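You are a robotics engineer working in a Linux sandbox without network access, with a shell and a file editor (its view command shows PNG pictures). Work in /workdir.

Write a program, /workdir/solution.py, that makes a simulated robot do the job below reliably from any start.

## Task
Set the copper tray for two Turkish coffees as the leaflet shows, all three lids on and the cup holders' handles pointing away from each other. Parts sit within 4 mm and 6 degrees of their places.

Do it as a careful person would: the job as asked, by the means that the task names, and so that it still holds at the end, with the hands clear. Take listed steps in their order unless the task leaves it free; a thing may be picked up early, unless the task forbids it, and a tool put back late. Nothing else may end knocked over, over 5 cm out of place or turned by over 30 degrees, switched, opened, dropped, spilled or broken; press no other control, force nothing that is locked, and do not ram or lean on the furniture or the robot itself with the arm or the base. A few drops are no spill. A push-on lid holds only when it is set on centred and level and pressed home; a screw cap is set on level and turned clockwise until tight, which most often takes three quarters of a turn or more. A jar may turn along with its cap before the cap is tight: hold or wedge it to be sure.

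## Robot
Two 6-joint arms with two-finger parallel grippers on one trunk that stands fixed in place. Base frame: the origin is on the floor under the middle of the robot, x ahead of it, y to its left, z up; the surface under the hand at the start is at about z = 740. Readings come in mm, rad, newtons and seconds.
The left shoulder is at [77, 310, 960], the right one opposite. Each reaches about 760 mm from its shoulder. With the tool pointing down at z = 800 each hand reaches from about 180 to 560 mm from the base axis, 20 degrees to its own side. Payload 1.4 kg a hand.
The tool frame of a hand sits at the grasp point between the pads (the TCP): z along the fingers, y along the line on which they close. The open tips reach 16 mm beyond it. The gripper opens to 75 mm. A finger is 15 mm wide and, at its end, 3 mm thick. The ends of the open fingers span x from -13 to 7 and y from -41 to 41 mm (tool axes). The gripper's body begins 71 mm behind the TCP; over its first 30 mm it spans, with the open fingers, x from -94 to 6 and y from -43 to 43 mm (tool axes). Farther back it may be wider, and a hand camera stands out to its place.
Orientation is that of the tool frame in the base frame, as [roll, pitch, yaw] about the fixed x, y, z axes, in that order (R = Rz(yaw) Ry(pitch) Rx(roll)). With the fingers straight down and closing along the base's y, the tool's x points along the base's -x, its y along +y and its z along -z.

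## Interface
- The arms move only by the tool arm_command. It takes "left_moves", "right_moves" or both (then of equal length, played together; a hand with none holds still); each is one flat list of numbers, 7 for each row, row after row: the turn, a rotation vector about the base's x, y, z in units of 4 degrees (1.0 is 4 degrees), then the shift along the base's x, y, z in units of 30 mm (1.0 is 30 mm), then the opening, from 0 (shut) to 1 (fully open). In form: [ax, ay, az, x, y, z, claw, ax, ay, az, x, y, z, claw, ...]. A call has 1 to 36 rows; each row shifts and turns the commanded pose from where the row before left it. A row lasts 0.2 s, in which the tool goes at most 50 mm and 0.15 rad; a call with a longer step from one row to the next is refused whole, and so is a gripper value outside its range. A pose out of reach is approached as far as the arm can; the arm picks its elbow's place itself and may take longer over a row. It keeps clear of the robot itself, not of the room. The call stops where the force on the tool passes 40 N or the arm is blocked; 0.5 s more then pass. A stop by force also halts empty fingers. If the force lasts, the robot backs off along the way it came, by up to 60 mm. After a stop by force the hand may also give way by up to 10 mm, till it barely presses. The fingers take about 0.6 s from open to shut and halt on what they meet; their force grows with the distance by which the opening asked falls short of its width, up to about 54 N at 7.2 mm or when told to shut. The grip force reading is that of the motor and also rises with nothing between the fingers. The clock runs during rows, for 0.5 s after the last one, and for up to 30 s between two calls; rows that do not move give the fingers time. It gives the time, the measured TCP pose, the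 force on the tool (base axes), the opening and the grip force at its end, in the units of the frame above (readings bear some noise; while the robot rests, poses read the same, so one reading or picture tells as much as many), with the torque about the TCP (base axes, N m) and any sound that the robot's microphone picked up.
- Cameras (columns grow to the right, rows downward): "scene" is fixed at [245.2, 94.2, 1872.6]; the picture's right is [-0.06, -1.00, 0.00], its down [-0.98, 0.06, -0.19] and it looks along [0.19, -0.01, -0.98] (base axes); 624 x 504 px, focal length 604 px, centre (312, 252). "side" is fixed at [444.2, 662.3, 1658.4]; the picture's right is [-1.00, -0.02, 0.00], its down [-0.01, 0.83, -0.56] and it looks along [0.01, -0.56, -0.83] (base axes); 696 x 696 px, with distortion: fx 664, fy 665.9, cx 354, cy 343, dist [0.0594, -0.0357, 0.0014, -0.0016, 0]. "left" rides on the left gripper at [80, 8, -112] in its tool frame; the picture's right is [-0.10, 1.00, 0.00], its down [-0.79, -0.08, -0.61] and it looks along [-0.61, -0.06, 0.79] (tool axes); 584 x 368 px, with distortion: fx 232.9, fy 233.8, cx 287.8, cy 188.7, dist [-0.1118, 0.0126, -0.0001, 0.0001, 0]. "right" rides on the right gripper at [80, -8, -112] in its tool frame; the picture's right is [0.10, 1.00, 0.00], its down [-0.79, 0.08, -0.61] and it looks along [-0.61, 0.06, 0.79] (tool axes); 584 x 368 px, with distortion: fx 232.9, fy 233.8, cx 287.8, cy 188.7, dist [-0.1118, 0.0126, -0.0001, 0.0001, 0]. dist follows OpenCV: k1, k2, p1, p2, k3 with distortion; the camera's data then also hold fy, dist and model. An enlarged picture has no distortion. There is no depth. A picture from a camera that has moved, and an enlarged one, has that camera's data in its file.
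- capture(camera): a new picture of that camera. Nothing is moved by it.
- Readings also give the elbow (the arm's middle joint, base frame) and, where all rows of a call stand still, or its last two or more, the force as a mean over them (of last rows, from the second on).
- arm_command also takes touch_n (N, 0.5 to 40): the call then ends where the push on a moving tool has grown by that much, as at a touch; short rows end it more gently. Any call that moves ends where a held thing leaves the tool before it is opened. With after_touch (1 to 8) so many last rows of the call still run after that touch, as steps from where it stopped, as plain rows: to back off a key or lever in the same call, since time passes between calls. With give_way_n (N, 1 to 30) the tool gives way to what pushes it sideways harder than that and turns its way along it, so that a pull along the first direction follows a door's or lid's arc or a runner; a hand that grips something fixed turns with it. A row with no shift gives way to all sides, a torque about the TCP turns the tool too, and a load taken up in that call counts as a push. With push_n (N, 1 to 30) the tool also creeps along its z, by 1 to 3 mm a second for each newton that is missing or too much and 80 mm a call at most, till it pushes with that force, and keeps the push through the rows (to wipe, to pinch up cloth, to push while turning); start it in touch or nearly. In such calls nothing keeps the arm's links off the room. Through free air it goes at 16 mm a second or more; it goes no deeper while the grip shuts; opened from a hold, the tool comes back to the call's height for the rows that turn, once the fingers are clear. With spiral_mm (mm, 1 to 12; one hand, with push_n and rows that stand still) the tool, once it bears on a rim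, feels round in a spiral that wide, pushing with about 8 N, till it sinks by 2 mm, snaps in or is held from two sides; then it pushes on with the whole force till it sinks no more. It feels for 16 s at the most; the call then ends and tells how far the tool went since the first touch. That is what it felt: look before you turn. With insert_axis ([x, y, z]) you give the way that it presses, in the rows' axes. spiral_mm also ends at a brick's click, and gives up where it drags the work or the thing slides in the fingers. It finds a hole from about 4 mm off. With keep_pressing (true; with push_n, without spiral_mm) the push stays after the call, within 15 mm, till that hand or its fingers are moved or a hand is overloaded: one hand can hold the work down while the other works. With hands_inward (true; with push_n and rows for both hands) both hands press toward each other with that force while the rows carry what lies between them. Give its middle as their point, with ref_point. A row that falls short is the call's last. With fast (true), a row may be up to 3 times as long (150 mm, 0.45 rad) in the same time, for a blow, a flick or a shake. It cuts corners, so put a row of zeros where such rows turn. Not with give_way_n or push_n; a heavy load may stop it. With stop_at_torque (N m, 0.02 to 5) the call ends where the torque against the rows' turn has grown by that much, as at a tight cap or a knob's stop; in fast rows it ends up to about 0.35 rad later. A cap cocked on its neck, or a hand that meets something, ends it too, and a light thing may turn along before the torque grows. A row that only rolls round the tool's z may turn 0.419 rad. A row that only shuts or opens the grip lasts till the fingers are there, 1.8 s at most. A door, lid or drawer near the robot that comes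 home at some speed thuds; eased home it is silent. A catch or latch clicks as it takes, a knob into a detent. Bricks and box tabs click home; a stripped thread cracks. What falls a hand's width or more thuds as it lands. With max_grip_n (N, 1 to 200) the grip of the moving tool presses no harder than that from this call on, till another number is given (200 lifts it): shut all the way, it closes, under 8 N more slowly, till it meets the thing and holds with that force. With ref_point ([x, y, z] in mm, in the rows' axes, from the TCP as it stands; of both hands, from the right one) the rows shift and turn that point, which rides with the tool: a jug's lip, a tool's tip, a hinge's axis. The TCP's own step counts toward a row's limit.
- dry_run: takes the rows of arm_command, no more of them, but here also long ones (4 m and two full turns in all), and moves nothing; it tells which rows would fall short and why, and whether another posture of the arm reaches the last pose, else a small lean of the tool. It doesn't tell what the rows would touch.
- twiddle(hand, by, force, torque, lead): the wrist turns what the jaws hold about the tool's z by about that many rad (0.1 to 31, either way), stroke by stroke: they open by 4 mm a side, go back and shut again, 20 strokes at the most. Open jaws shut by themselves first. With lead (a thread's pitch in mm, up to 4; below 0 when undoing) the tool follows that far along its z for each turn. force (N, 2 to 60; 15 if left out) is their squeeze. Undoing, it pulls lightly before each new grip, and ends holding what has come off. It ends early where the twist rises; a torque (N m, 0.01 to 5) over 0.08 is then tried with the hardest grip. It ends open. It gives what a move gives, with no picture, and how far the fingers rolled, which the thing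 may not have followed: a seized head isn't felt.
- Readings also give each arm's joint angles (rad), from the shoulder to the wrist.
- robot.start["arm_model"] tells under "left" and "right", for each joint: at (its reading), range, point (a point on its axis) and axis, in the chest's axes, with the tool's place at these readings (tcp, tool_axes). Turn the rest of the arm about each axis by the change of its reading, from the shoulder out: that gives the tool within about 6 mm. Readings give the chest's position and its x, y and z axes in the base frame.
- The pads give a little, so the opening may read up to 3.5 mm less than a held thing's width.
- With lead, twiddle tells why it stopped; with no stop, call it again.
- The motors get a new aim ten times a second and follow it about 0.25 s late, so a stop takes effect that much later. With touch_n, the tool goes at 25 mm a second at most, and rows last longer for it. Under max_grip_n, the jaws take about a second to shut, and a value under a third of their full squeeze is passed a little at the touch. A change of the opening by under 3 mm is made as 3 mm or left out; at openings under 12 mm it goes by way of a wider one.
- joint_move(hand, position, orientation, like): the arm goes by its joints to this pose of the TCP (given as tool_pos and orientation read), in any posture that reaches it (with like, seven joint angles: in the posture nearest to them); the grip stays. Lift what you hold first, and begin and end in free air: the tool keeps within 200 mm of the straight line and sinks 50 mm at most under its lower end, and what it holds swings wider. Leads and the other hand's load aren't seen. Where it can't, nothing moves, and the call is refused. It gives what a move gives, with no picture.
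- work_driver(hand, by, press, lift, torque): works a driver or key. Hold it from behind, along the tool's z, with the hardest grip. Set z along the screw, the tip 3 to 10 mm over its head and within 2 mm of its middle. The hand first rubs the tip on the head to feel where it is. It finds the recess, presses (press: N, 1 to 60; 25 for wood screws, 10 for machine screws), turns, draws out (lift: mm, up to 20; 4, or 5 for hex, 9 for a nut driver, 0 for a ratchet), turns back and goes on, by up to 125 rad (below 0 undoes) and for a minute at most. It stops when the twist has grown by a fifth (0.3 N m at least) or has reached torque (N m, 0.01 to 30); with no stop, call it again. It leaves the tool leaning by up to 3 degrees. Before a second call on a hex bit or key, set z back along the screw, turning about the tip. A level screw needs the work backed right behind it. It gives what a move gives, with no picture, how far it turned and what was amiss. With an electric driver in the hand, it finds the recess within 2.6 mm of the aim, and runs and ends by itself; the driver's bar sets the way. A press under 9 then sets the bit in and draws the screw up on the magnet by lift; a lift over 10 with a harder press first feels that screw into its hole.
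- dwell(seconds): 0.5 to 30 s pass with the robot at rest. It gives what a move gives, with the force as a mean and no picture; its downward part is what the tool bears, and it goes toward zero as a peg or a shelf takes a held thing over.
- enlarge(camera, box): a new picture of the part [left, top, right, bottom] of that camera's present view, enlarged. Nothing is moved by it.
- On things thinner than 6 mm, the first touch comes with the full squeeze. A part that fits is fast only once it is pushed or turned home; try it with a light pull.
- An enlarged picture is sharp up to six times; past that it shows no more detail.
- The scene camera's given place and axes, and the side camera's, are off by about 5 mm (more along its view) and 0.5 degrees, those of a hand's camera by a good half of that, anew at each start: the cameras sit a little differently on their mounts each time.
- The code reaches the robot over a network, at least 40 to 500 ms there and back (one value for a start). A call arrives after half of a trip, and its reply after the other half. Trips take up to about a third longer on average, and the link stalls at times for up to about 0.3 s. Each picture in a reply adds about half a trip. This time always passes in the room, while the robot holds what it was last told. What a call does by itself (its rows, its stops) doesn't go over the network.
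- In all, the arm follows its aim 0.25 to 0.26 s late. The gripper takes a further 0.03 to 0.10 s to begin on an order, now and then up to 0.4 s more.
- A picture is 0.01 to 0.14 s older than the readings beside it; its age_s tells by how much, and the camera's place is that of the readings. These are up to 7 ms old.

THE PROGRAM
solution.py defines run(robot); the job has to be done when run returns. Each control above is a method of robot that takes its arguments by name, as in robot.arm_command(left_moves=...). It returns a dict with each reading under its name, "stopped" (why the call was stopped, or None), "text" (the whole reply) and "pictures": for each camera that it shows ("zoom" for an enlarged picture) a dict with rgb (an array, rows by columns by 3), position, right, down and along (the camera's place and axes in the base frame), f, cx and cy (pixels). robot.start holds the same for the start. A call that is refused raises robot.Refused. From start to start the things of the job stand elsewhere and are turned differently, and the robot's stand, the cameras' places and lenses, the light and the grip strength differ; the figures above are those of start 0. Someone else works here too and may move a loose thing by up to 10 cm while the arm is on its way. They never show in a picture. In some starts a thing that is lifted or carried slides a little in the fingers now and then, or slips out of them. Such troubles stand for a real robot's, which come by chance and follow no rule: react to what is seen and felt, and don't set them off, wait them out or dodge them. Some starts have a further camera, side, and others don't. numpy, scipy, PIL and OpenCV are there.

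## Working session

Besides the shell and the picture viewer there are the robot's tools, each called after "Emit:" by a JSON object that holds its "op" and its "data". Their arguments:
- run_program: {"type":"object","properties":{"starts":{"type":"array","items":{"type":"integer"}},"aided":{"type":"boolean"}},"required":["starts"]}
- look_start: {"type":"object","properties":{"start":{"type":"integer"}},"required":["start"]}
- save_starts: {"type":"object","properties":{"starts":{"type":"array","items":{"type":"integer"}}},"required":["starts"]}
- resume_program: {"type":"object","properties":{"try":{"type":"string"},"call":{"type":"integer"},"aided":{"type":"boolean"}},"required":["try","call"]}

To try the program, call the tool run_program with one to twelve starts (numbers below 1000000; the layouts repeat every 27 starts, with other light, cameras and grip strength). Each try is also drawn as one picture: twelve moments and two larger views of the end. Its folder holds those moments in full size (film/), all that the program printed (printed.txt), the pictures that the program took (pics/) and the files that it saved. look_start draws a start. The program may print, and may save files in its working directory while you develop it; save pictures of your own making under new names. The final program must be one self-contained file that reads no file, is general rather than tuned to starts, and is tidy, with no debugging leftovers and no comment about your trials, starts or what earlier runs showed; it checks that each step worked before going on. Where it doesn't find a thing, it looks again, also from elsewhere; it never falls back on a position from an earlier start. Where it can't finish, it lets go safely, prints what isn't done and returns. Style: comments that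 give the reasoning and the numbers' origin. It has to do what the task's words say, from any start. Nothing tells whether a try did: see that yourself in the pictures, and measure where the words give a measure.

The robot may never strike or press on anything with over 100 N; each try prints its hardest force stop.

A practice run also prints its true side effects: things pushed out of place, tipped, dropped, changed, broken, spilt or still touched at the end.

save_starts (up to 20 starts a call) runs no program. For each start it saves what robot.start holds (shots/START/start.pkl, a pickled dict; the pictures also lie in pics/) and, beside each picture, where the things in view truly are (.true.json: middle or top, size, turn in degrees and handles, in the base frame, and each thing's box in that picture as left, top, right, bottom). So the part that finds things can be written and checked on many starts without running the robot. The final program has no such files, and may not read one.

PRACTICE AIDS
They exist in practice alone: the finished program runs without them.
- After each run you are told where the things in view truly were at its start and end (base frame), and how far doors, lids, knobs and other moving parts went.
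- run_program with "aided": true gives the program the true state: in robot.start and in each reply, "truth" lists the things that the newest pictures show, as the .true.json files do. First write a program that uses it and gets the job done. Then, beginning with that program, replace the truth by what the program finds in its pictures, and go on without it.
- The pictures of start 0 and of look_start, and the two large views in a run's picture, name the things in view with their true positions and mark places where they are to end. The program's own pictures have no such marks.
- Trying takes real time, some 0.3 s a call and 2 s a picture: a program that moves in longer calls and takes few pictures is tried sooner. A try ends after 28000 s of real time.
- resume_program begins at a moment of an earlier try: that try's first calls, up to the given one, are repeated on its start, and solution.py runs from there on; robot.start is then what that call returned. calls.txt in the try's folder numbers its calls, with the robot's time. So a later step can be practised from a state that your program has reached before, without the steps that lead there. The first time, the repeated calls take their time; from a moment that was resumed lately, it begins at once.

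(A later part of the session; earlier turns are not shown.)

```bash
cd /workdir; d=$(ls -d runs/* | tail -1); cat $d/printed.txt; ls $d/pics | wc -l
```

```text
/workdir/runs/004_start2 ['.link', 'solution.py', 'printed.txt', 'pics'] 2
start 0.0 [249.4, -476.4, 1016.9] [-3.13, 0.007, 3.138] [0.1, -0.5, 0.3] 74.9 None ['scene', 'right', 'left', 'side']
zero 0.9 [249.6, -476.3, 1016.9] [-3.128, 0.007, 3.138] [0.4, -0.6, 0.0] 74.9 None []
clock: 0.9
left_tool_pos: [275.5, 445.6, 1017.3]
left_orientation: [3.136, 0.007, -3.138]
left_contact_force: [0.2, 0.5, 0.3]
left_mean force: [-0.06, -0.26, 0.09]
left_torque: [0.01, 0.0, 0.02]
left_finger_gap: 74.9
left_grasp_force: 0.0
left_joint angles: [-0.51, 0.098, 0.0, 1.574, 1.463, 1.573, -0.508]
left_elbow: [100.0, 322.0, 1222.8]
right_tool_pos: [249.6, -476.3, 1016.9]
right_orientation: [-3.128, 0.007, 3.138]
right_contact_force: [0.4, -0.6, 0.0]
right_mean force: [0.2, 0.13, 0.2]
right_torque: [-0.01, -0.02, -0.01]
right_finger_gap: 74.9
right_grasp_force: 0.0
right_joint angles: [-0.644, 0.075, 0.0, 1.6, 1.454, 1.578, -0.641]
right_elbow: [92.0, -324.1, 1222.9]
right joints allow a turn about the tool's z of: [2.793, -1.396]
chest position: [0.1, -0.0, 960.1]
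chest axes: [[1.0, 0.0, 0.0], [0.0, 1.0, 0.0], [0.0, 0.0, 1.0]]
dict_keys(['stopped', 'text', 'clock', 'left_tool_pos', 'left_orientation', 'left_contact_force', 'left_mean force', 'left_torque', 'left_finger_gap', 'left_grasp_force', 'left_joint angles', 'left_elbow', 'right_tool_pos', 'right_orientation', 'right_contact_force', 'right_mean force', 'right_torque', 'right_finger_gap', 'right_grasp_force', 'right_joint angles', 'right_elbow', "right joints allow a turn about the tool's z of", 'chest position', 'chest axes', 'pictures'])
zero 1.9 [249.6, -476.3, 1016.9] [-3.128, 0.007, 3.138] [0.2, -0.5, 0.2] 74.9 None []
+90x 3.3 [337.6, -476.8, 1017.7] [-3.128, 0.012, 3.14] [-4.2, 1.0, -2.1] 74.9 None []
zero 4.3 [338.3, -476.9, 1017.9] [-3.128, 0.014, 3.14] [-2.3, 1.8, -0.8] 74.9 None []
+1y 5.2 [338.6, -476.4, 1017.8] [-3.128, 0.016, 3.14] [-1.6, 1.1, -0.8] 74.9 None []
+1y 6.2 [339.0, -475.6, 1017.8] [-3.128, 0.016, 3.14] [-1.9, 0.8, 0.0] 74.9 None []
+1y 7.2 [339.7, -474.9, 1017.7] [-3.128, 0.016, 3.14] [-1.7, 1.2, -1.2] 74.9 None []
+1y 8.2 [339.8, -474.1, 1017.9] [-3.128, 0.016, 3.14] [-1.0, -0.5, 0.5] 74.9 None []
-2y 9.2 [339.7, -474.3, 1017.9] [-3.128, 0.016, 3.14] [-0.9, 0.2, -0.4] 74.9 None []
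-2y 10.2 [339.3, -475.3, 1017.7] [-3.128, 0.015, 3.137] [-2.5, 0.5, -1.6] 74.9 None []
-2y 11.2 [339.1, -475.9, 1017.4] [-3.128, 0.014, 3.134] [-1.9, 1.9, -1.3] 74.9 None []
-2y 12.2 [339.9, -477.3, 1017.9] [-3.127, 0.014, 3.136] [-3.3, 1.1, -2.3] 74.9 None []
-2z 13.1 [340.0, -477.4, 1017.8] [-3.127, 0.014, 3.136] [-1.0, 0.9, 1.0] 74.9 None []
-2z 14.1 [340.1, -477.5, 1017.7] [-3.127, 0.016, 3.136] [0.6, 0.4, 0.5] 74.9 None []
-2z 15.1 [340.5, -478.0, 1016.2] [-3.126, 0.016, 3.136] [0.0, -0.3, 0.5] 74.9 None []
-2z 16.0 [340.6, -478.3, 1013.0] [-3.127, 0.016, 3.136] [0.4, 0.6, 1.2] 74.9 None []
+2z 17.0 [340.5, -478.2, 1013.0] [-3.127, 0.014, 3.136] [-0.5, 0.6, 0.5] 74.9 None []
+2z 18.1 [339.8, -477.9, 1013.1] [-3.129, 0.012, 3.136] [-3.2, 1.7, -1.8] 74.9 None []
+2z 19.1 [339.8, -477.8, 1015.2] [-3.128, 0.012, 3.138] [-1.9, 0.8, -1.6] 74.9 None []
+2z 20.0 [339.5, -478.6, 1016.8] [-3.127, 0.014, 3.136] [-2.7, 2.3, -2.2] 74.9 None []
-2x 21.0 [339.2, -478.9, 1016.9] [-3.127, 0.014, 3.136] [2.5, -0.1, 1.1] 74.9 None []
-2x 21.9 [338.2, -478.7, 1016.1] [-3.129, 0.011, 3.136] [2.5, -1.1, 2.1] 74.9 None []
-2x 22.9 [337.3, -479.0, 1015.3] [-3.131, 0.007, 3.136] [1.9, -0.2, 1.0] 74.9 None []
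-2x 23.9 [333.5, -478.8, 1013.7] [-3.136, -0.002, 3.136] [2.3, -1.1, 0.8] 74.9 None []
{'stopped': None, 'text': 'right hand would fall short: row 1 (row 1: joint 4 at its end (1 is at the shoulder); short by 281.0 mm and 0.0 rad; no clear posture reaches the last pose from here)', 'right hand would fall short': 'row 1 (row 1: joint 4 at its end (1 is at the shoulder); short by 281.0 mm and 0.0 rad; no clear posture reaches the last pose from here)', 'pictures': {}}
dwell 25.4 [333.4, -478.8, 1013.7] [-3.136, -0.002, 3.136] [1.5, -1.0, 2.1] 74.9 None []
jm 26.6 [351.9, -352.1, 949.3] [-3.138, -0.005, -3.14] [3.4, -0.6, 1.2] 74.9 None []
clock: 26.6
left_tool_pos: [275.5, 445.7, 1017.3]
left_orientation: [3.136, 0.007, -3.138]
left_contact_force: [0.2, 0.5, 0.2]
left_torque: [0.01, -0.03, 0.0]
left_finger_gap: 74.9
left_grasp_force: 0.1
left_joint angles: [-0.511, 0.098, 0.0, 1.573, 1.463, 1.573, -0.508]
left_elbow: [100.0, 322.0, 1222.8]
right_tool_pos: [351.9, -352.1, 949.3]
right_orientation: [-3.138, -0.005, -3.14]
right_contact_force: [3.4, -0.6, 1.2]
right_torque: [0.01, 0.04, 0.06]
right_finger_gap: 74.9
right_grasp_force: 0.1
right_joint angles: [-0.152, 0.267, 0.0, 1.642, 1.234, 1.574, -0.154]
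right_elbow: [148.9, -314.2, 1215.1]
chest position: [0.1, -0.0, 960.1]
chest axes: [[1.0, 0.0, 0.0], [0.0, 1.0, 0.0], [0.0, 0.0, 1.0]]
zero 27.6 [351.8, -351.2, 949.3] [-3.14, -0.005, -3.136] [2.9, -1.0, 0.8] 74.9 None []
taken dict_keys(['position', 'right', 'down', 'along', 'f', 'cx', 'cy', 'fy', 'dist', 'model', 'age_s', 'rgb'])
10
```

```bash
mkdir -p /workdir/dev; cd /workdir; cat > dev/lib0.py <<'E'
import numpy as np, cv2, math
from scipy.spatial.transform import Rotation as Rot
np.set_printoptions(precision=2,suppress=True,linewidth=160)
def rpy(o): return Rot.from_euler('xyz',o).as_matrix()
def rv(v): return Rot.from_rotvec(v).as_matrix()
def lean(az,tilt):
    az,tilt=np.radians(az),np.radians(tilt)
    return rv([0,0,az])@rv([0,-tilt,0])@np.diag([-1.,1,-1])
class Arm:
    def __init__(s,robot,side):
        s.robot,s.side=robot,side; s.read(robot.start); s.cp,s.cR=s.p.copy(),s.R.copy(); s.claw=1.0
    def read(s,r):
        s.r=r; s.p=np.array(r[s.side+'_tool_pos']); s.R=rpy(r[s.side+'_orientation']); s.gap=r[s.side+'_finger_gap']; s.F=np.array(r[s.side+'_contact_force']); s.q=np.array(r[s.side+'_joint angles'])
    def go(s,p=None,R=None,claw=None,step=30,turn=.1,still=0,**kw):
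        p=s.cp if p is None else np.array(p,float); R=s.cR if R is None else R
        if claw is not None: s.claw=claw
        w=Rot.from_matrix(R@s.cR.T).as_rotvec(); d=p-s.cp
        n=max(1,math.ceil(np.linalg.norm(d)/step),math.ceil(np.linalg.norm(w)/turn))
        rows=[[*(np.degrees(w)/4/n),*(d/30/n),s.claw]]*n+[[0]*6+[s.claw]]*still
        for i in range(0,len(rows),36):
            r=s.robot.arm_command(**{s.side+'_moves':[float(x) for row in rows[i:i+36] for x in row]},**kw)
            if r['stopped']: break
        s.read(r); s.cp,s.cR=p,R
        if r['stopped']: print('STOPPED',r['stopped']); s.cp,s.cR=s.p.copy(),s.R.copy()
        return r
    def show(s,tag=''):
        print(tag,s.side,'t',s.r['clock'],'p',s.p,'err',s.p-s.cp,'rot',np.degrees(Rot.from_matrix(s.R@s.cR.T).as_rotvec()),'F',s.F,'gap',s.gap,'grip',s.r[s.side+'_grasp_force'])
def project(pic,P):
    P=np.atleast_2d(P)-pic['position']; z=P@pic['along']; x=P@pic['right']/z; y=P@pic['down']/z
    if 'dist' in pic:
        k1,k2,p1,p2,k3=pic['dist']; r2=x*x+y*y; k=1+k1*r2+k2*r2*r2+k3*r2**3
        x,y=x*k+2*p1*x*y+p2*(r2+2*x*x),y*k+p1*(r2+2*y*y)+2*p2*x*y
    return np.c_[pic['cx']+pic['f']*x,pic['cy']+pic.get('fy',pic['f'])*y]
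def zoom(robot,cam,pic,P,half):
    u,v=project(pic,P)[0]; H,W=pic['rgb'].shape[:2]
    d=(np.array(P)-pic['position'])@pic['along']; h=half*pic['f']/d; w=h*W/H
    box=[max(0,u-w),max(0,v-h),min(W,u+w),min(H,v+h)]
    r=robot.enlarge(camera=cam,box=[int(round(b)) for b in box]); return r['pictures']['zoom']
E
cat > solution.py <<'E'
import sys; sys.path.insert(0,'/workdir/dev')
from lib0 import *
import pickle
def run(robot):
    T=robot.start['truth']; L,R=Arm(robot,'left'),Arm(robot,'right')
    out={}
    def shots(cam,names,tag,sel):
        pic=robot.capture(camera=cam)['pictures'][cam]; out[tag+'_full']=pic
        for t in T:
            if any(n in t['name'] for n in names) and sel(t):
                try: out[tag+'_'+t['name']]=(zoom(robot,cam,pic,t['centre'],50),t)
                except Exception as e: print(e)
    names=['saucer','holder','porcelain','small cup lid','glass','large','bowl']
    shots('side',names,'side',lambda t:t['centre'][1]>0 or 'large' in t['name'])
    R.go([310,-260,900],lean(0,30)); R.go([310,-260,775],lean(0,38)); R.show()
    shots('right',names,'r',lambda t:t['centre'][1]<0)
    L.go([340,370,900],lean(0,30)); L.go([340,370,790],lean(0,38)); L.show()
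    shots('left',names,'l',lambda t:t['centre'][1]>0)
    L.go([340,370,900],lean(0,30)); L.go([420,150,900],lean(-30,10)); L.go([420,150,830],lean(-30,10)); L.show()
    pic=robot.capture(camera='left')['pictures']['left']; out['tray_full']=pic
    out['tray_z']=(zoom(robot,'left',pic,[380,130,742],40),None)
    pic=robot.capture(camera='side')['pictures']['side']; out['side2_full']=pic
    out['grip_side']=(zoom(robot,'side',pic,L.p+[0,0,70],150),None)
    L.go([420,150,900],lean(-30,10)); L.go([280,150,900],lean(0,0));L.go([280,60,850],lean(0,0)); 
    R.go([310,-260,900],lean(0,30)); R.go([280,-130,900],lean(80,20)); R.go([280,-130,850],lean(80,45))
    out['grip_r']=robot.capture(camera='right')['pictures']['right']; L.show(); R.show()
    out['grip_rz']=(zoom(robot,'right',out['grip_r'],L.p+[0,0,60],130),None)
    pickle.dump(out,open('out.pkl','wb'))
E
```

```text
(no output)
```

Emit:
{"op": "run_program", "data": {"starts": [2], "aided": true}}

```text
start 2: the program ran to its end; ended at 36 s after 41 calls; force stops 0; side effects: none; picture: runs/005_start2/film.png
truly, at the start (base frame, mm): copper coffee tray middle [465.0, 99.0, 747.0], turned -173.0 degrees; metal saucer middle [457.0, 310.0, 756.0], turned -90.0 degrees; cup holder middle [457.0, 433.0, 769.0], turned -37.0 degrees; porcelain cup middle [550.0, 300.0, 770.0], turned -90.0 degrees; small cup lid middle [570.0, 451.0, 770.0], turned 7.0 degrees; small water glass middle [675.0, 408.0, 784.0], turned 74.0 degrees; metal saucer middle [410.0, -197.0, 756.0], turned 17.0 degrees; cup holder middle [420.0, -303.0, 769.0], turned -88.0 degrees; porcelain cup middle [520.0, -190.0, 770.0], turned -84.0 degrees; small cup lid middle [543.0, -325.0, 770.0], turned 131.0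 degrees; small water glass middle [624.0, -290.0, 784.0], turned -84.0 degrees; footed sweet bowl middle [625.0, 331.0, 770.0], turned -165.0 degrees; large sweet lid middle [597.0, -204.0, 776.0], turned 17.0 degrees; cup board middle [545.0, 355.0, 744.0], turned -90.0 degrees
truly, at the end (base frame, mm): copper coffee tray middle [465.0, 99.0, 747.0], turned -173.0 degrees; metal saucer middle [457.0, 310.0, 756.0], turned -90.0 degrees; cup holder middle [457.0, 433.0, 769.0], turned -37.0 degrees; porcelain cup middle [550.0, 300.0, 770.0], turned -90.0 degrees; small cup lid middle [570.0, 451.0, 770.0], turned 7.0 degrees; small water glass middle [675.0, 408.0, 784.0], turned 74.0 degrees; metal saucer middle [410.0, -197.0, 756.0], turned 17.0 degrees; cup holder middle [420.0, -303.0, 769.0], turned -88.0 degrees; porcelain cup middle [520.0, -190.0, 770.0], turned -84.0 degrees; small cup lid middle [543.0, -325.0, 770.0], turned 131.0 degrees; small water glass middle [624.0, -290.0, 784.0], turned -84.0 degrees; footed sweet bowl middle [625.0, 331.0, 770.0], turned -165.0 degrees; large sweet lid middle [597.0, -204.0, 776.0], turned 17.0 degrees; sweets board middle [521.0, -245.0, 744.0], turned -84.0 degrees; cup board middle [545.0, 355.0, 744.0], turned -90.0 degrees
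 right t 7.3 p [ 312.2 -259.3  823.2] err [ 2.2  0.7 48.2] rot [0.17 2.76 0.1 ] F [1.6 0.2 0.5] gap 74.9 grip 0.0
 left t 13.7 p [341.6 370.8 793.3] err [1.6 0.8 3.3] rot [ 0.57 -0.22  0.07] F [ 0.5 -0.2  0.9] gap 74.9 grip 0.0
 left t 21.8 p [422.6 150.5 836. ] err [2.6 0.5 6. ] rot [-0.14 -0.42  0.3 ] F [ 0.2 -1.   1. ] gap 74.9 grip 0.1
 left t 28.2 p [279.5  62.5 851.2] err [-0.5  2.5  1.2] rot [ 0.09  0.57 -0.21] F [-2.1  1.8 -0.1] gap 74.9 grip 0.1
 right t 35.6 p [ 278.3 -129.8  897.4] err [-1.7  0.2 47.4] rot [-3.44  0.77 -0.18] F [2.3 1.1 0.3] gap 74.9 grip 0.0
```

```bash
cd /workdir; cat > dev/mont.py <<'E'
import cv2,numpy as np
def mont(ims,cols,path,w=None,labels=None):
    if w: ims=[cv2.resize(i,(w,int(i.shape[0]*w/i.shape[1])),interpolation=cv2.INTER_AREA) for i in ims]
    H=max(i.shape[0] for i in ims);W=max(i.shape[1] for i in ims); rows=-(-len(ims)//cols)
    o=np.zeros((rows*H,cols*W,3),np.uint8)
    for k,i in enumerate(ims):
        y,x=k//cols*H,k%cols*W; o[y:y+i.shape[0],x:x+i.shape[1]]=i
        if labels: cv2.putText(o,str(labels[k]),(x+4,y+16),0,.5,(255,0,255),1,cv2.LINE_AA)
    cv2.imwrite(path,o[:,:,::-1])
E
d=$(ls -d runs/* | tail -1); python3 - <<E
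import sys,pickle; sys.path.insert(0,'dev')
from mont import *
o=pickle.load(open('$d/out.pkl','rb'))
g=lambda v:(v[0] if isinstance(v,tuple) else v)['rgb']
ks=[k for k in o if k.startswith('side_') and 'full' not in k]; mont([g(o[k]) for k in ks],4,'pics/a.png',480,ks)
ks=[k for k in o if k[:2] in('r_','l_')]; mont([g(o[k]) for k in ks],3,'pics/b.png',None,ks)
ks=[k for k in o if k[:4] in('tray','grip')]; mont([g(o[k]) for k in ks],3,'pics/c.png',None,ks)
E
```

```text
(no output)
```

View /workdir/pics/a.png

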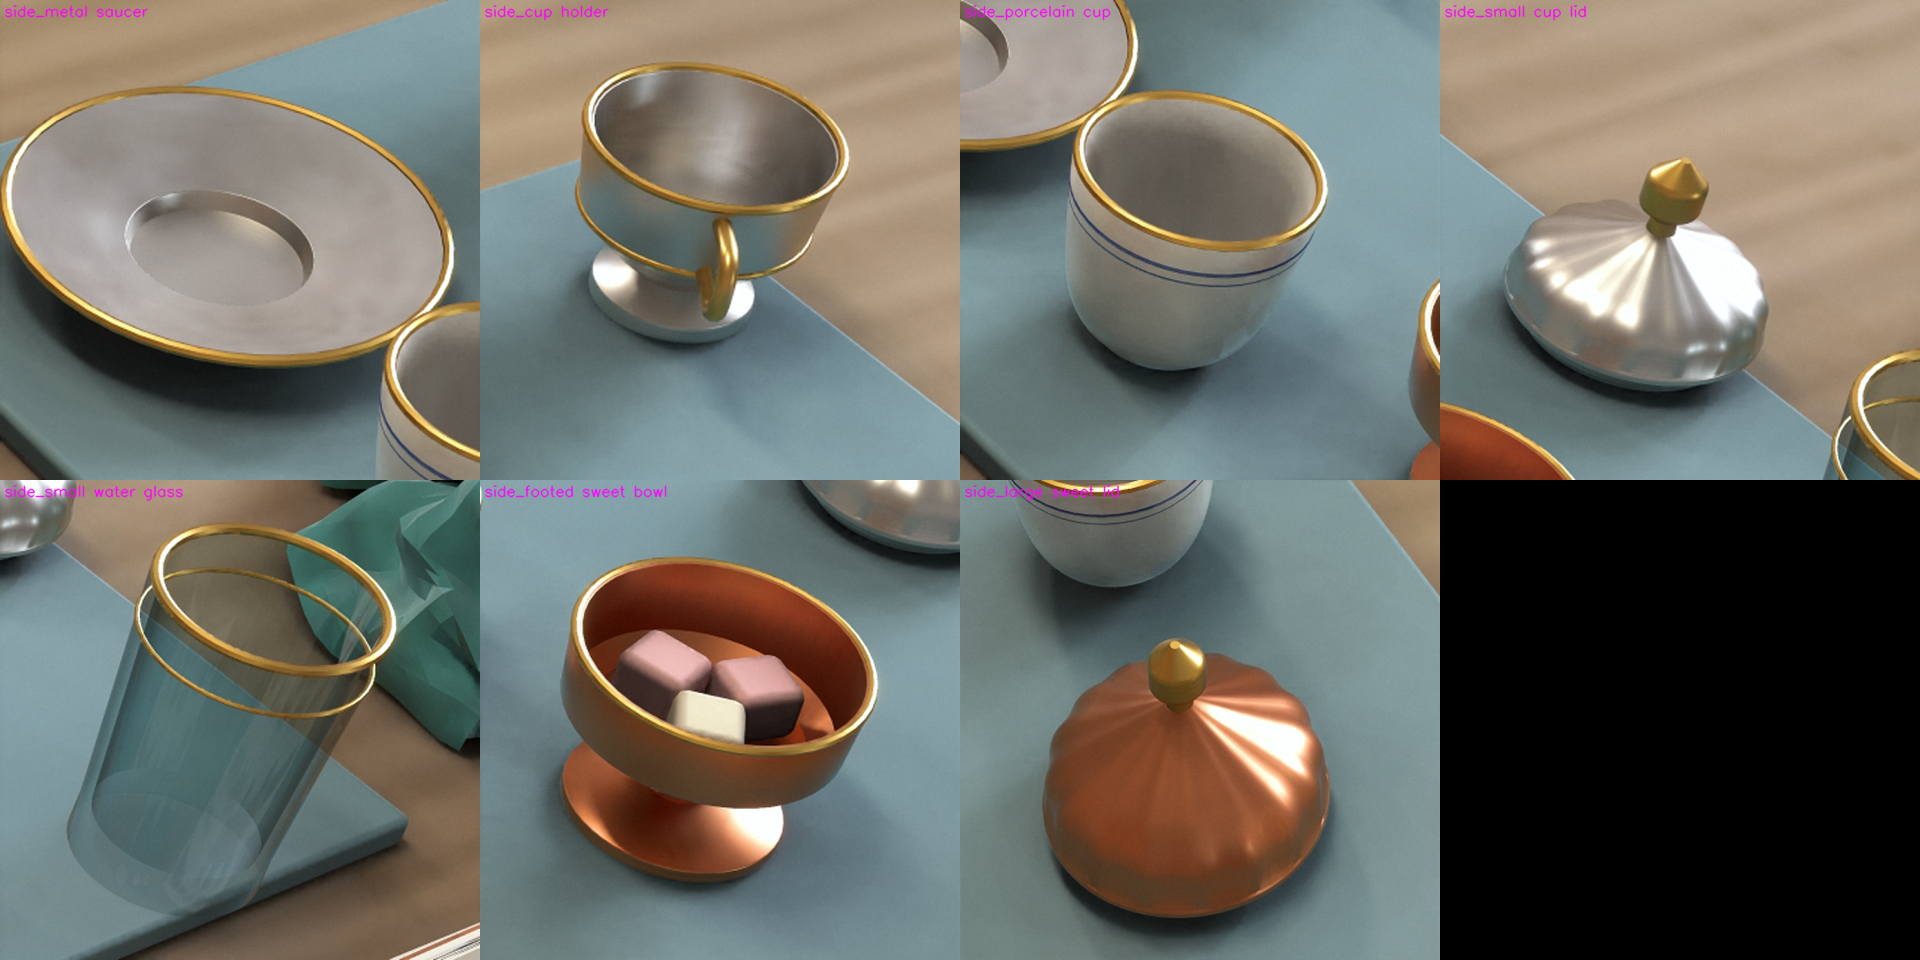

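View /workdir/pics/b.png

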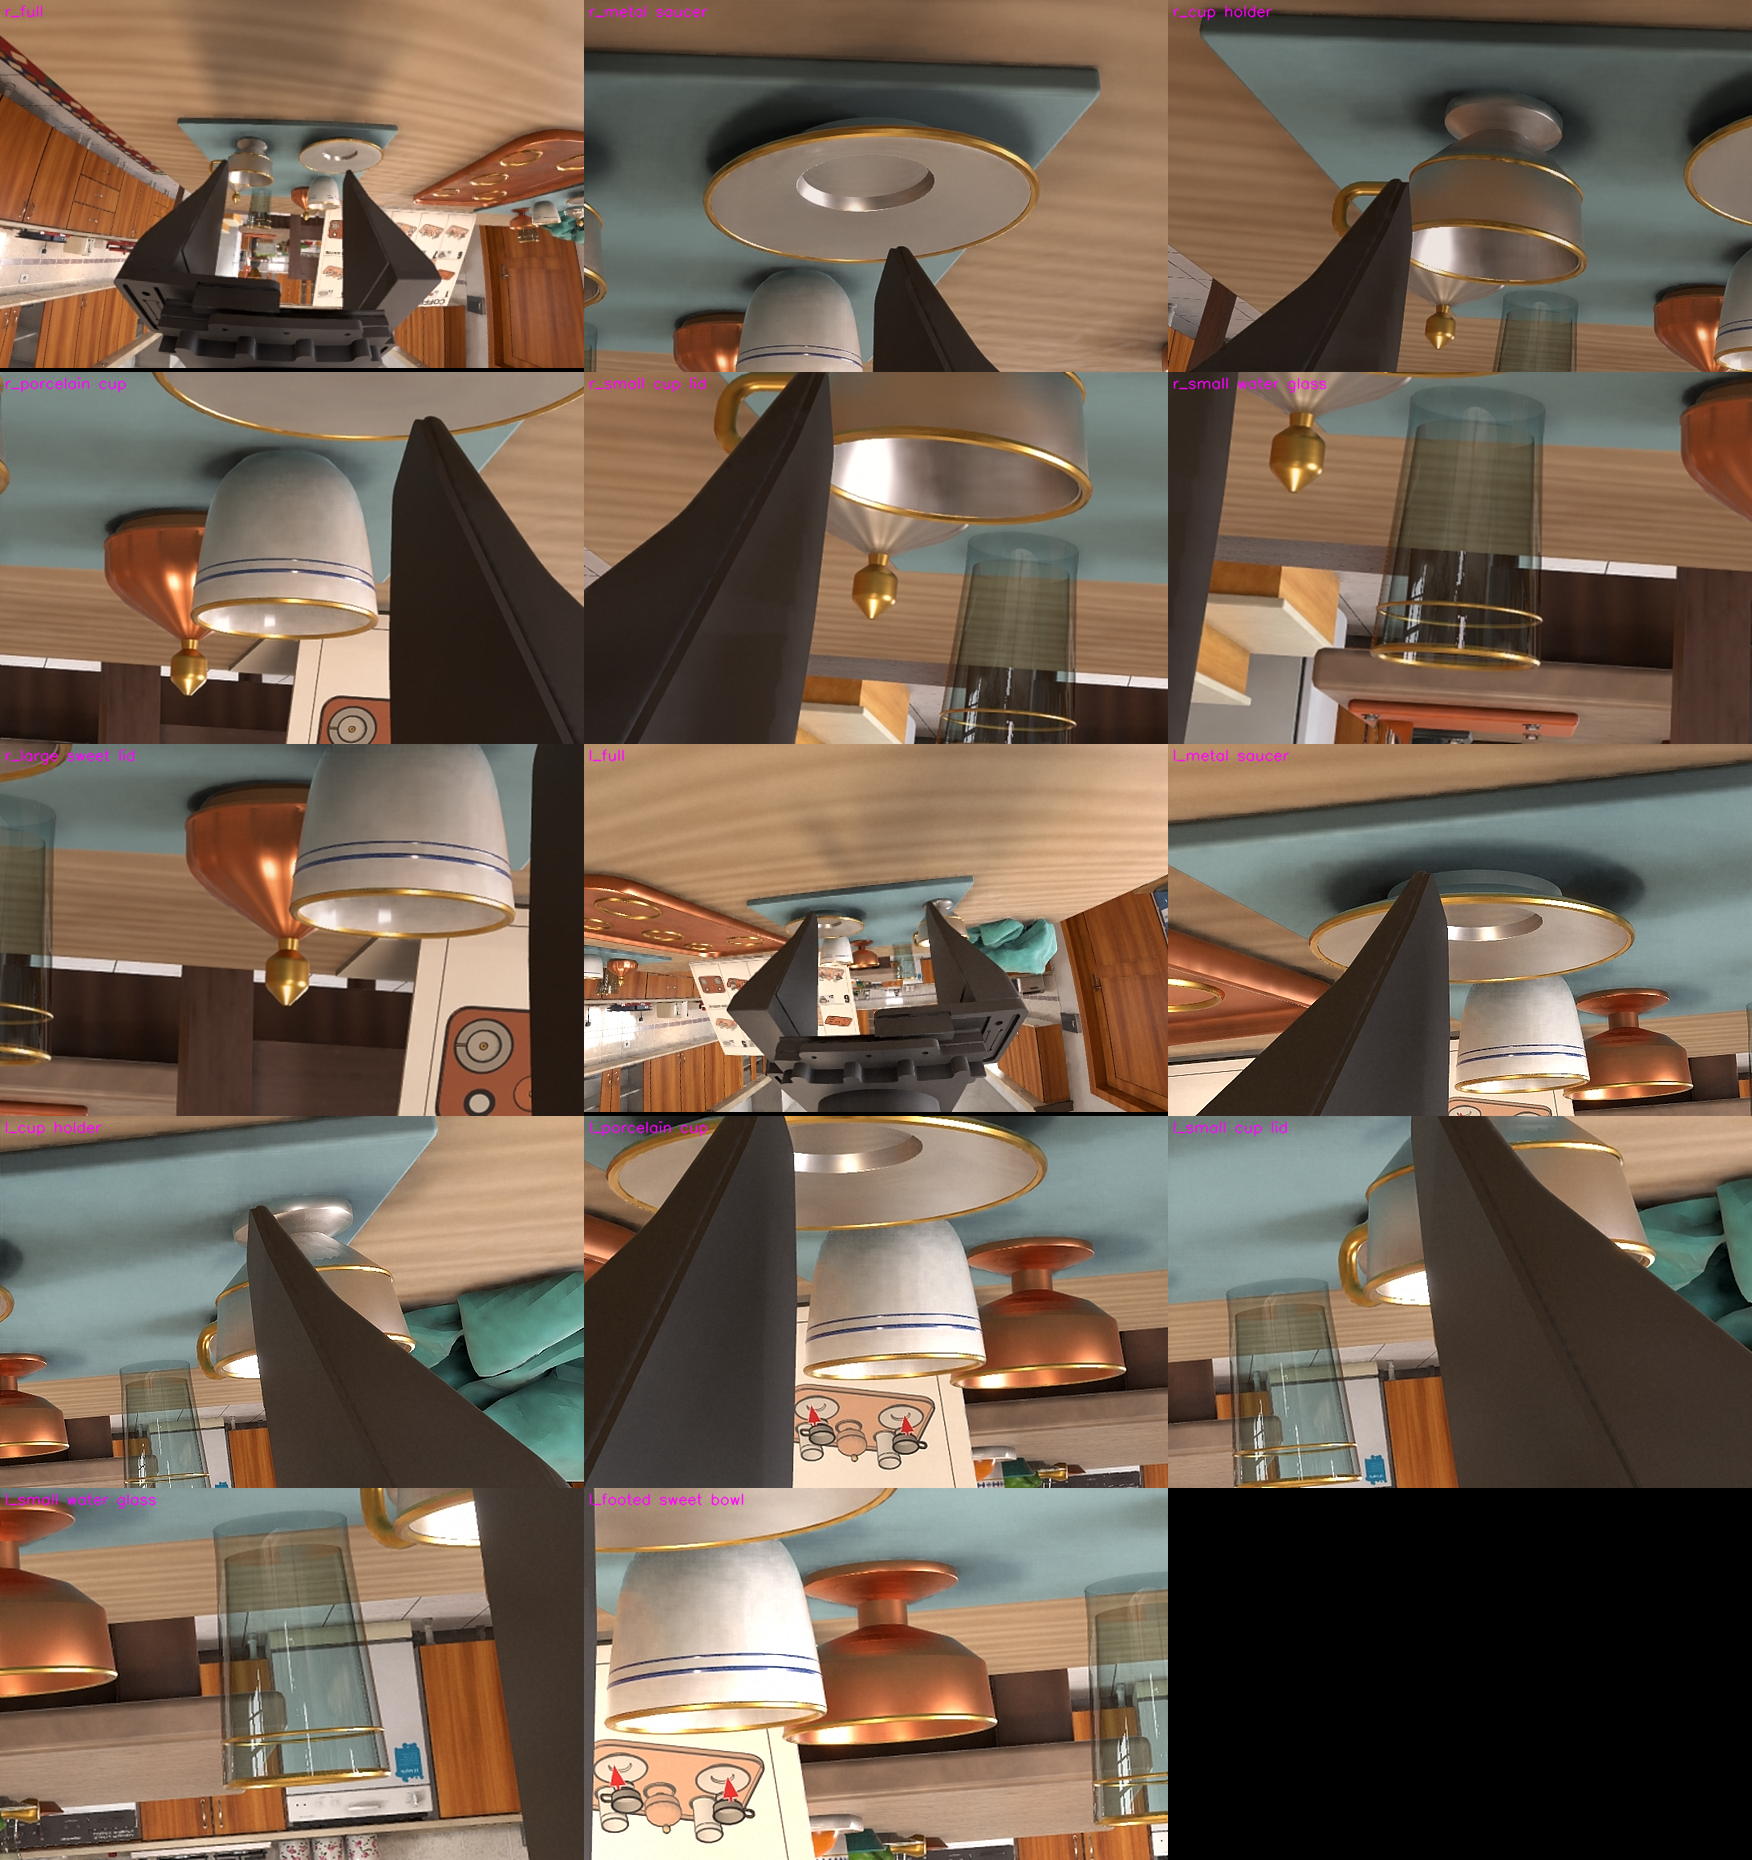

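View /workdir/pics/c.png

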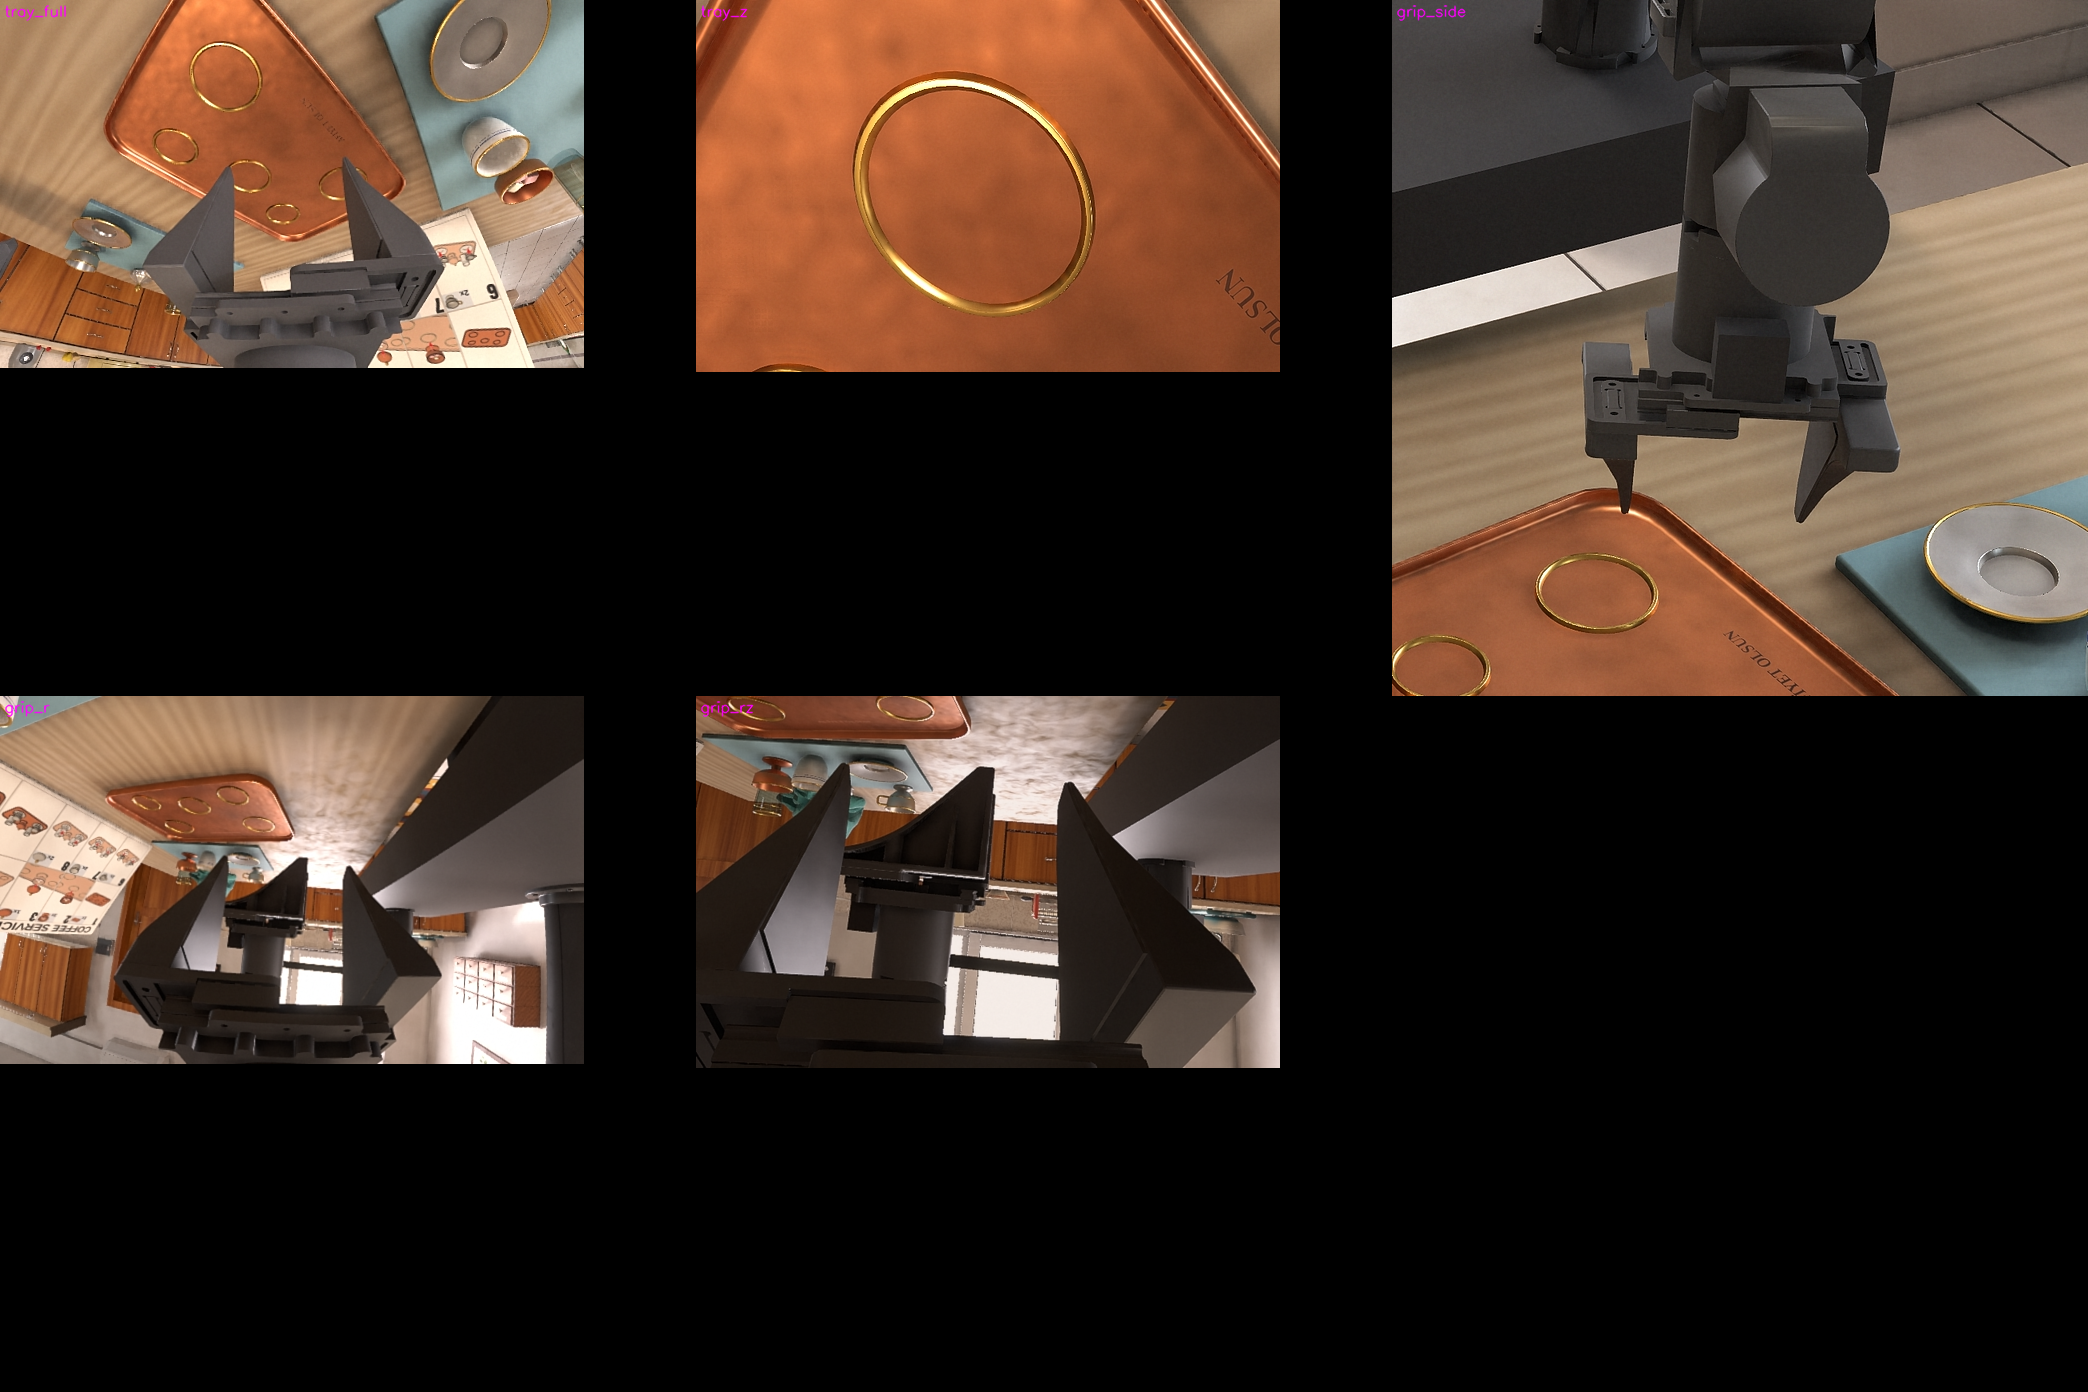

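```bash
cd /workdir; cat > dev/rect.py <<'E'
import sys,pickle; sys.path.insert(0,'/workdir/dev')
from lib0 import *; from mont import *
def rect(pic,P,half=45,s=7,up=(0,0,1)):
    P=np.array(P,float); a=P-pic['position']; D=np.linalg.norm(a); a/=D
    r=np.cross(a,up); r/=np.linalg.norm(r); u=np.cross(r,a)
    g=(np.arange(2*half*s)+.5)/s-half; X,Y=np.meshgrid(g,-g)
    uv=project(pic,P+X.reshape(-1,1)*r+Y.reshape(-1,1)*u).reshape(len(g),len(g),2).astype(np.float32)-.5
    im=cv2.remap(pic['rgb'],uv[...,0],uv[...,1],cv2.INTER_CUBIC)
    v=dict(position=pic['position'],right=r,down=-u,along=a,f=D*s,cx=half*s,cy=half*s,rgb=im)
    return v,np.degrees(np.arcsin(-a[2])),D
if __name__=='__main__':
    o=pickle.load(open('runs/005_start2/out.pkl','rb'))
    ims=[];lab=[]
    for k in ['r_cup holder','r_porcelain cup','r_small water glass','r_large sweet lid','l_footed sweet bowl','l_metal saucer']:
        pic,t=o[k]; v,e,D=rect(pic,t['centre'],50,6); im=v['rgb']
        for i in range(0,600,60): 
            for j in range(0,600,60): cv2.circle(im,(i,j),1,(0,255,0),-1)
        ims.append(im); lab.append(f'{k} el {e:.1f} D {D:.0f}')
    mont(ims,3,'pics/a.png',None,lab)
E
python3 dev/rect.py
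```

```text
(no output)
```

View /workdir/pics/a.png

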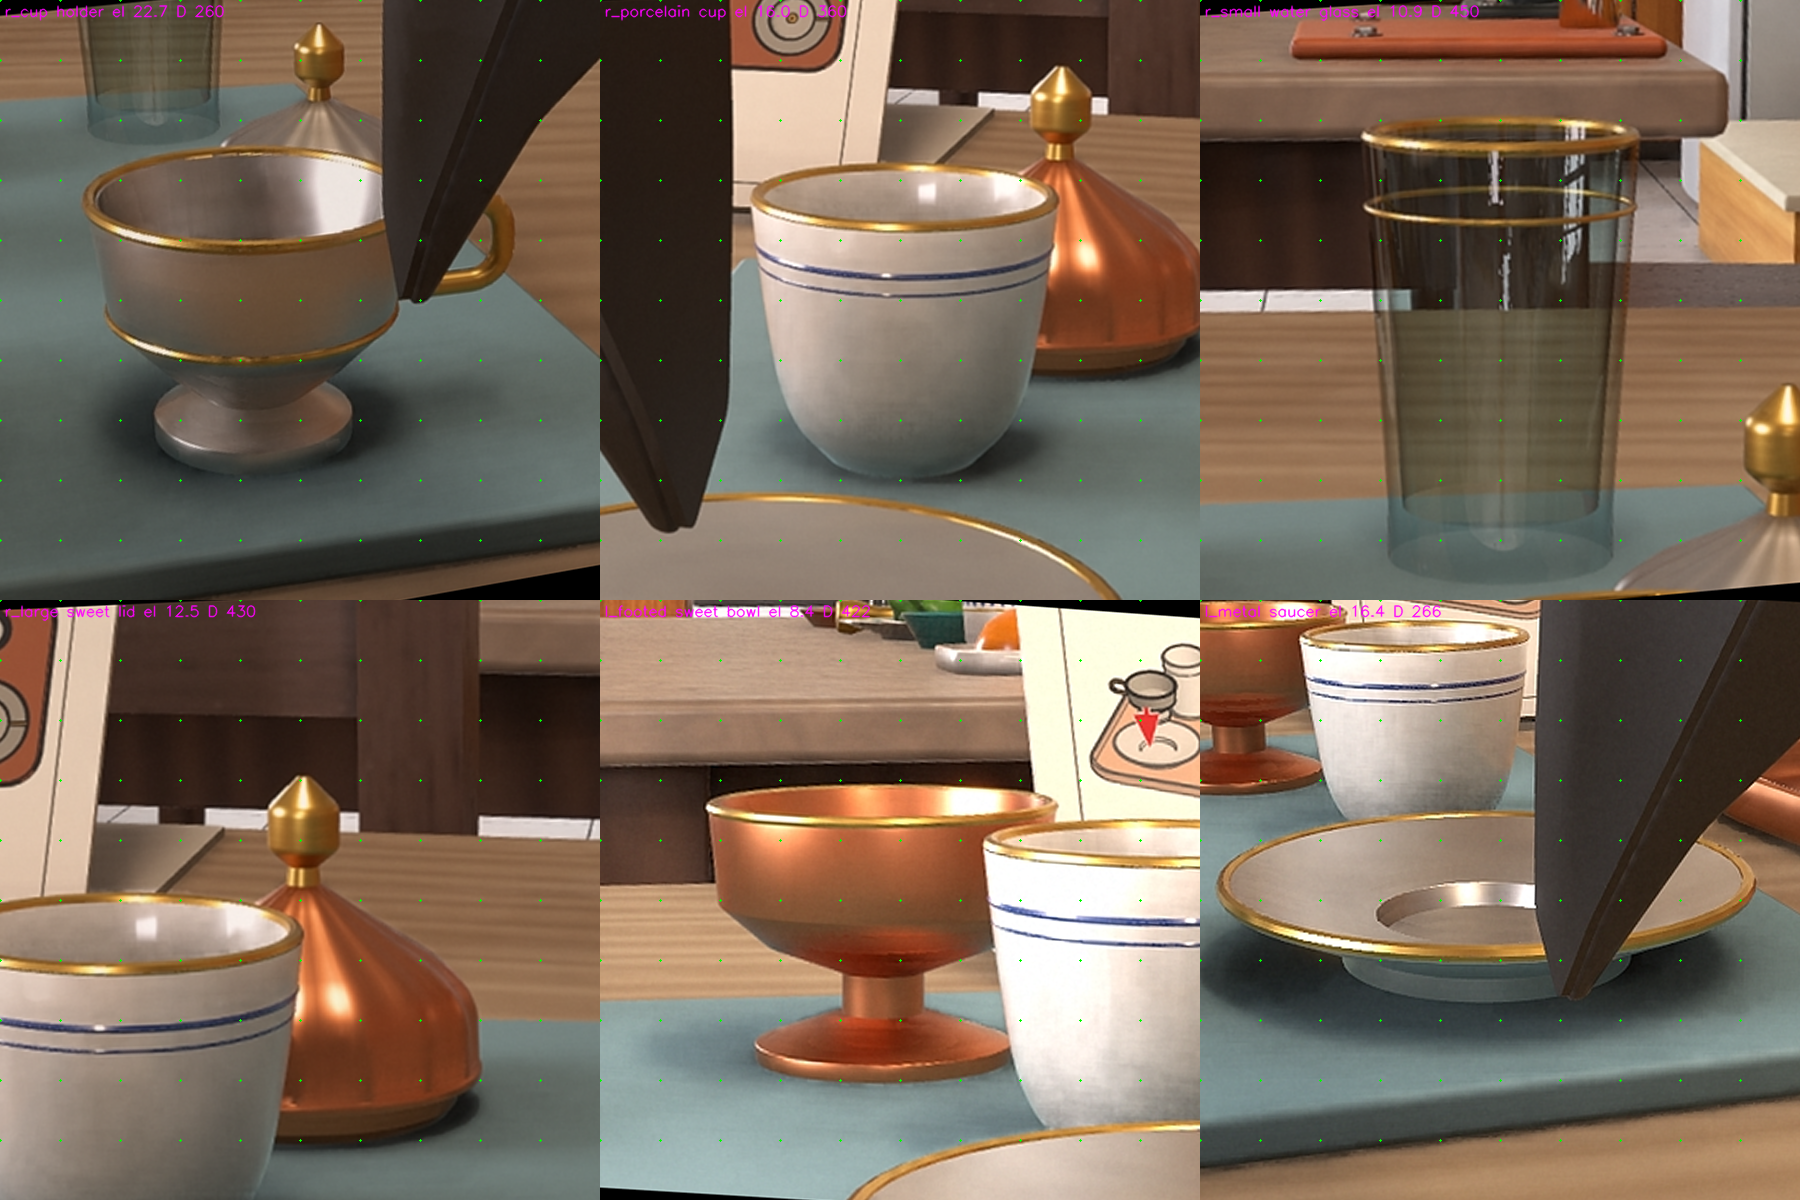

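```bash
cd /workdir; cat > solution.py <<'E'
import sys; sys.path.insert(0,'/workdir/dev')
from lib0 import *
import pickle, time
def run(robot):
    T=robot.start['truth']; L,R=Arm(robot,'left'),Arm(robot,'right')
    out={'truth':T,'start':robot.start}
    def park(a):
        s=1 if a.side=='left' else -1
        a.go([a.cp[0],a.cp[1],max(a.cp[2],1000)]); a.go([260,s*420,1000],lean(s*30,0)); a.go([150,s*560,1000],lean(s*70,0))
    park(L); park(R)
    r=robot.capture(camera='scene'); pic=r['pictures']['scene']; out['scene']=pic; out['truth2']=r['truth']; T=r['truth']
    out['tiles']=[robot.enlarge(camera='scene',box=[i*208,j*168,i*208+208,j*168+168])['pictures']['zoom'] for i in range(3) for j in range(3)]
    out['zooms']=[]
    for t in T:
        if 'board' in t['name'] or 'shirt' in t['name']: continue
        try: out['zooms'].append((zoom(robot,'scene',pic,t['centre'],190 if 'tray' in t['name'] else 75),t))
        except Exception as e: print(e)
    tray=[t for t in T if 'tray' in t['name']][0]['centre']
    rng=np.random.default_rng(int(abs(pic['position'][0])*10))
    out['hand']=[]; out['fingers']=[]
    for a,s in ((L,1),(R,-1)):
        a.go([260,s*420,1000],lean(s*30,0)); a.go([330,s*250,960],lean(0,0))
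        for claw in (1,.5,0,1):
            a.go(claw=claw,still=5)
            out['fingers'].append((a.side,a.r,robot.capture(camera=a.side)['pictures'][a.side],robot.enlarge(camera=a.side,box=[197,110,387,230])['pictures']['zoom']))
        for k in range(6):
            tgt=np.array([min(tray[0]+rng.uniform(-110,30),520),tray[1]+s*rng.uniform(0,110),rng.uniform(870,900)])
            d=tgt[:2]-[60,s*300]; az=np.degrees(np.arctan2(d[1],d[0]))
            tilt=max(0,(np.linalg.norm(d)-430)/3.5)+rng.uniform(0,12)
            a.go(tgt,lean(az+rng.uniform(-50,50),min(tilt,38)),still=2)
            full=robot.capture(camera=a.side)['pictures'][a.side]
            z=robot.enlarge(camera=a.side,box=[146,20,438,204])['pictures']['zoom']
            out['hand'].append((a.side,a.r,full,z,a.cp,a.cR))
        a.go([330,s*250,960],lean(0,0)); park(a)
    out['truth3']=robot.capture(camera='scene')['truth']
    pickle.dump(out,open('out.pkl','wb'))
E
```

```text
(no output)
```

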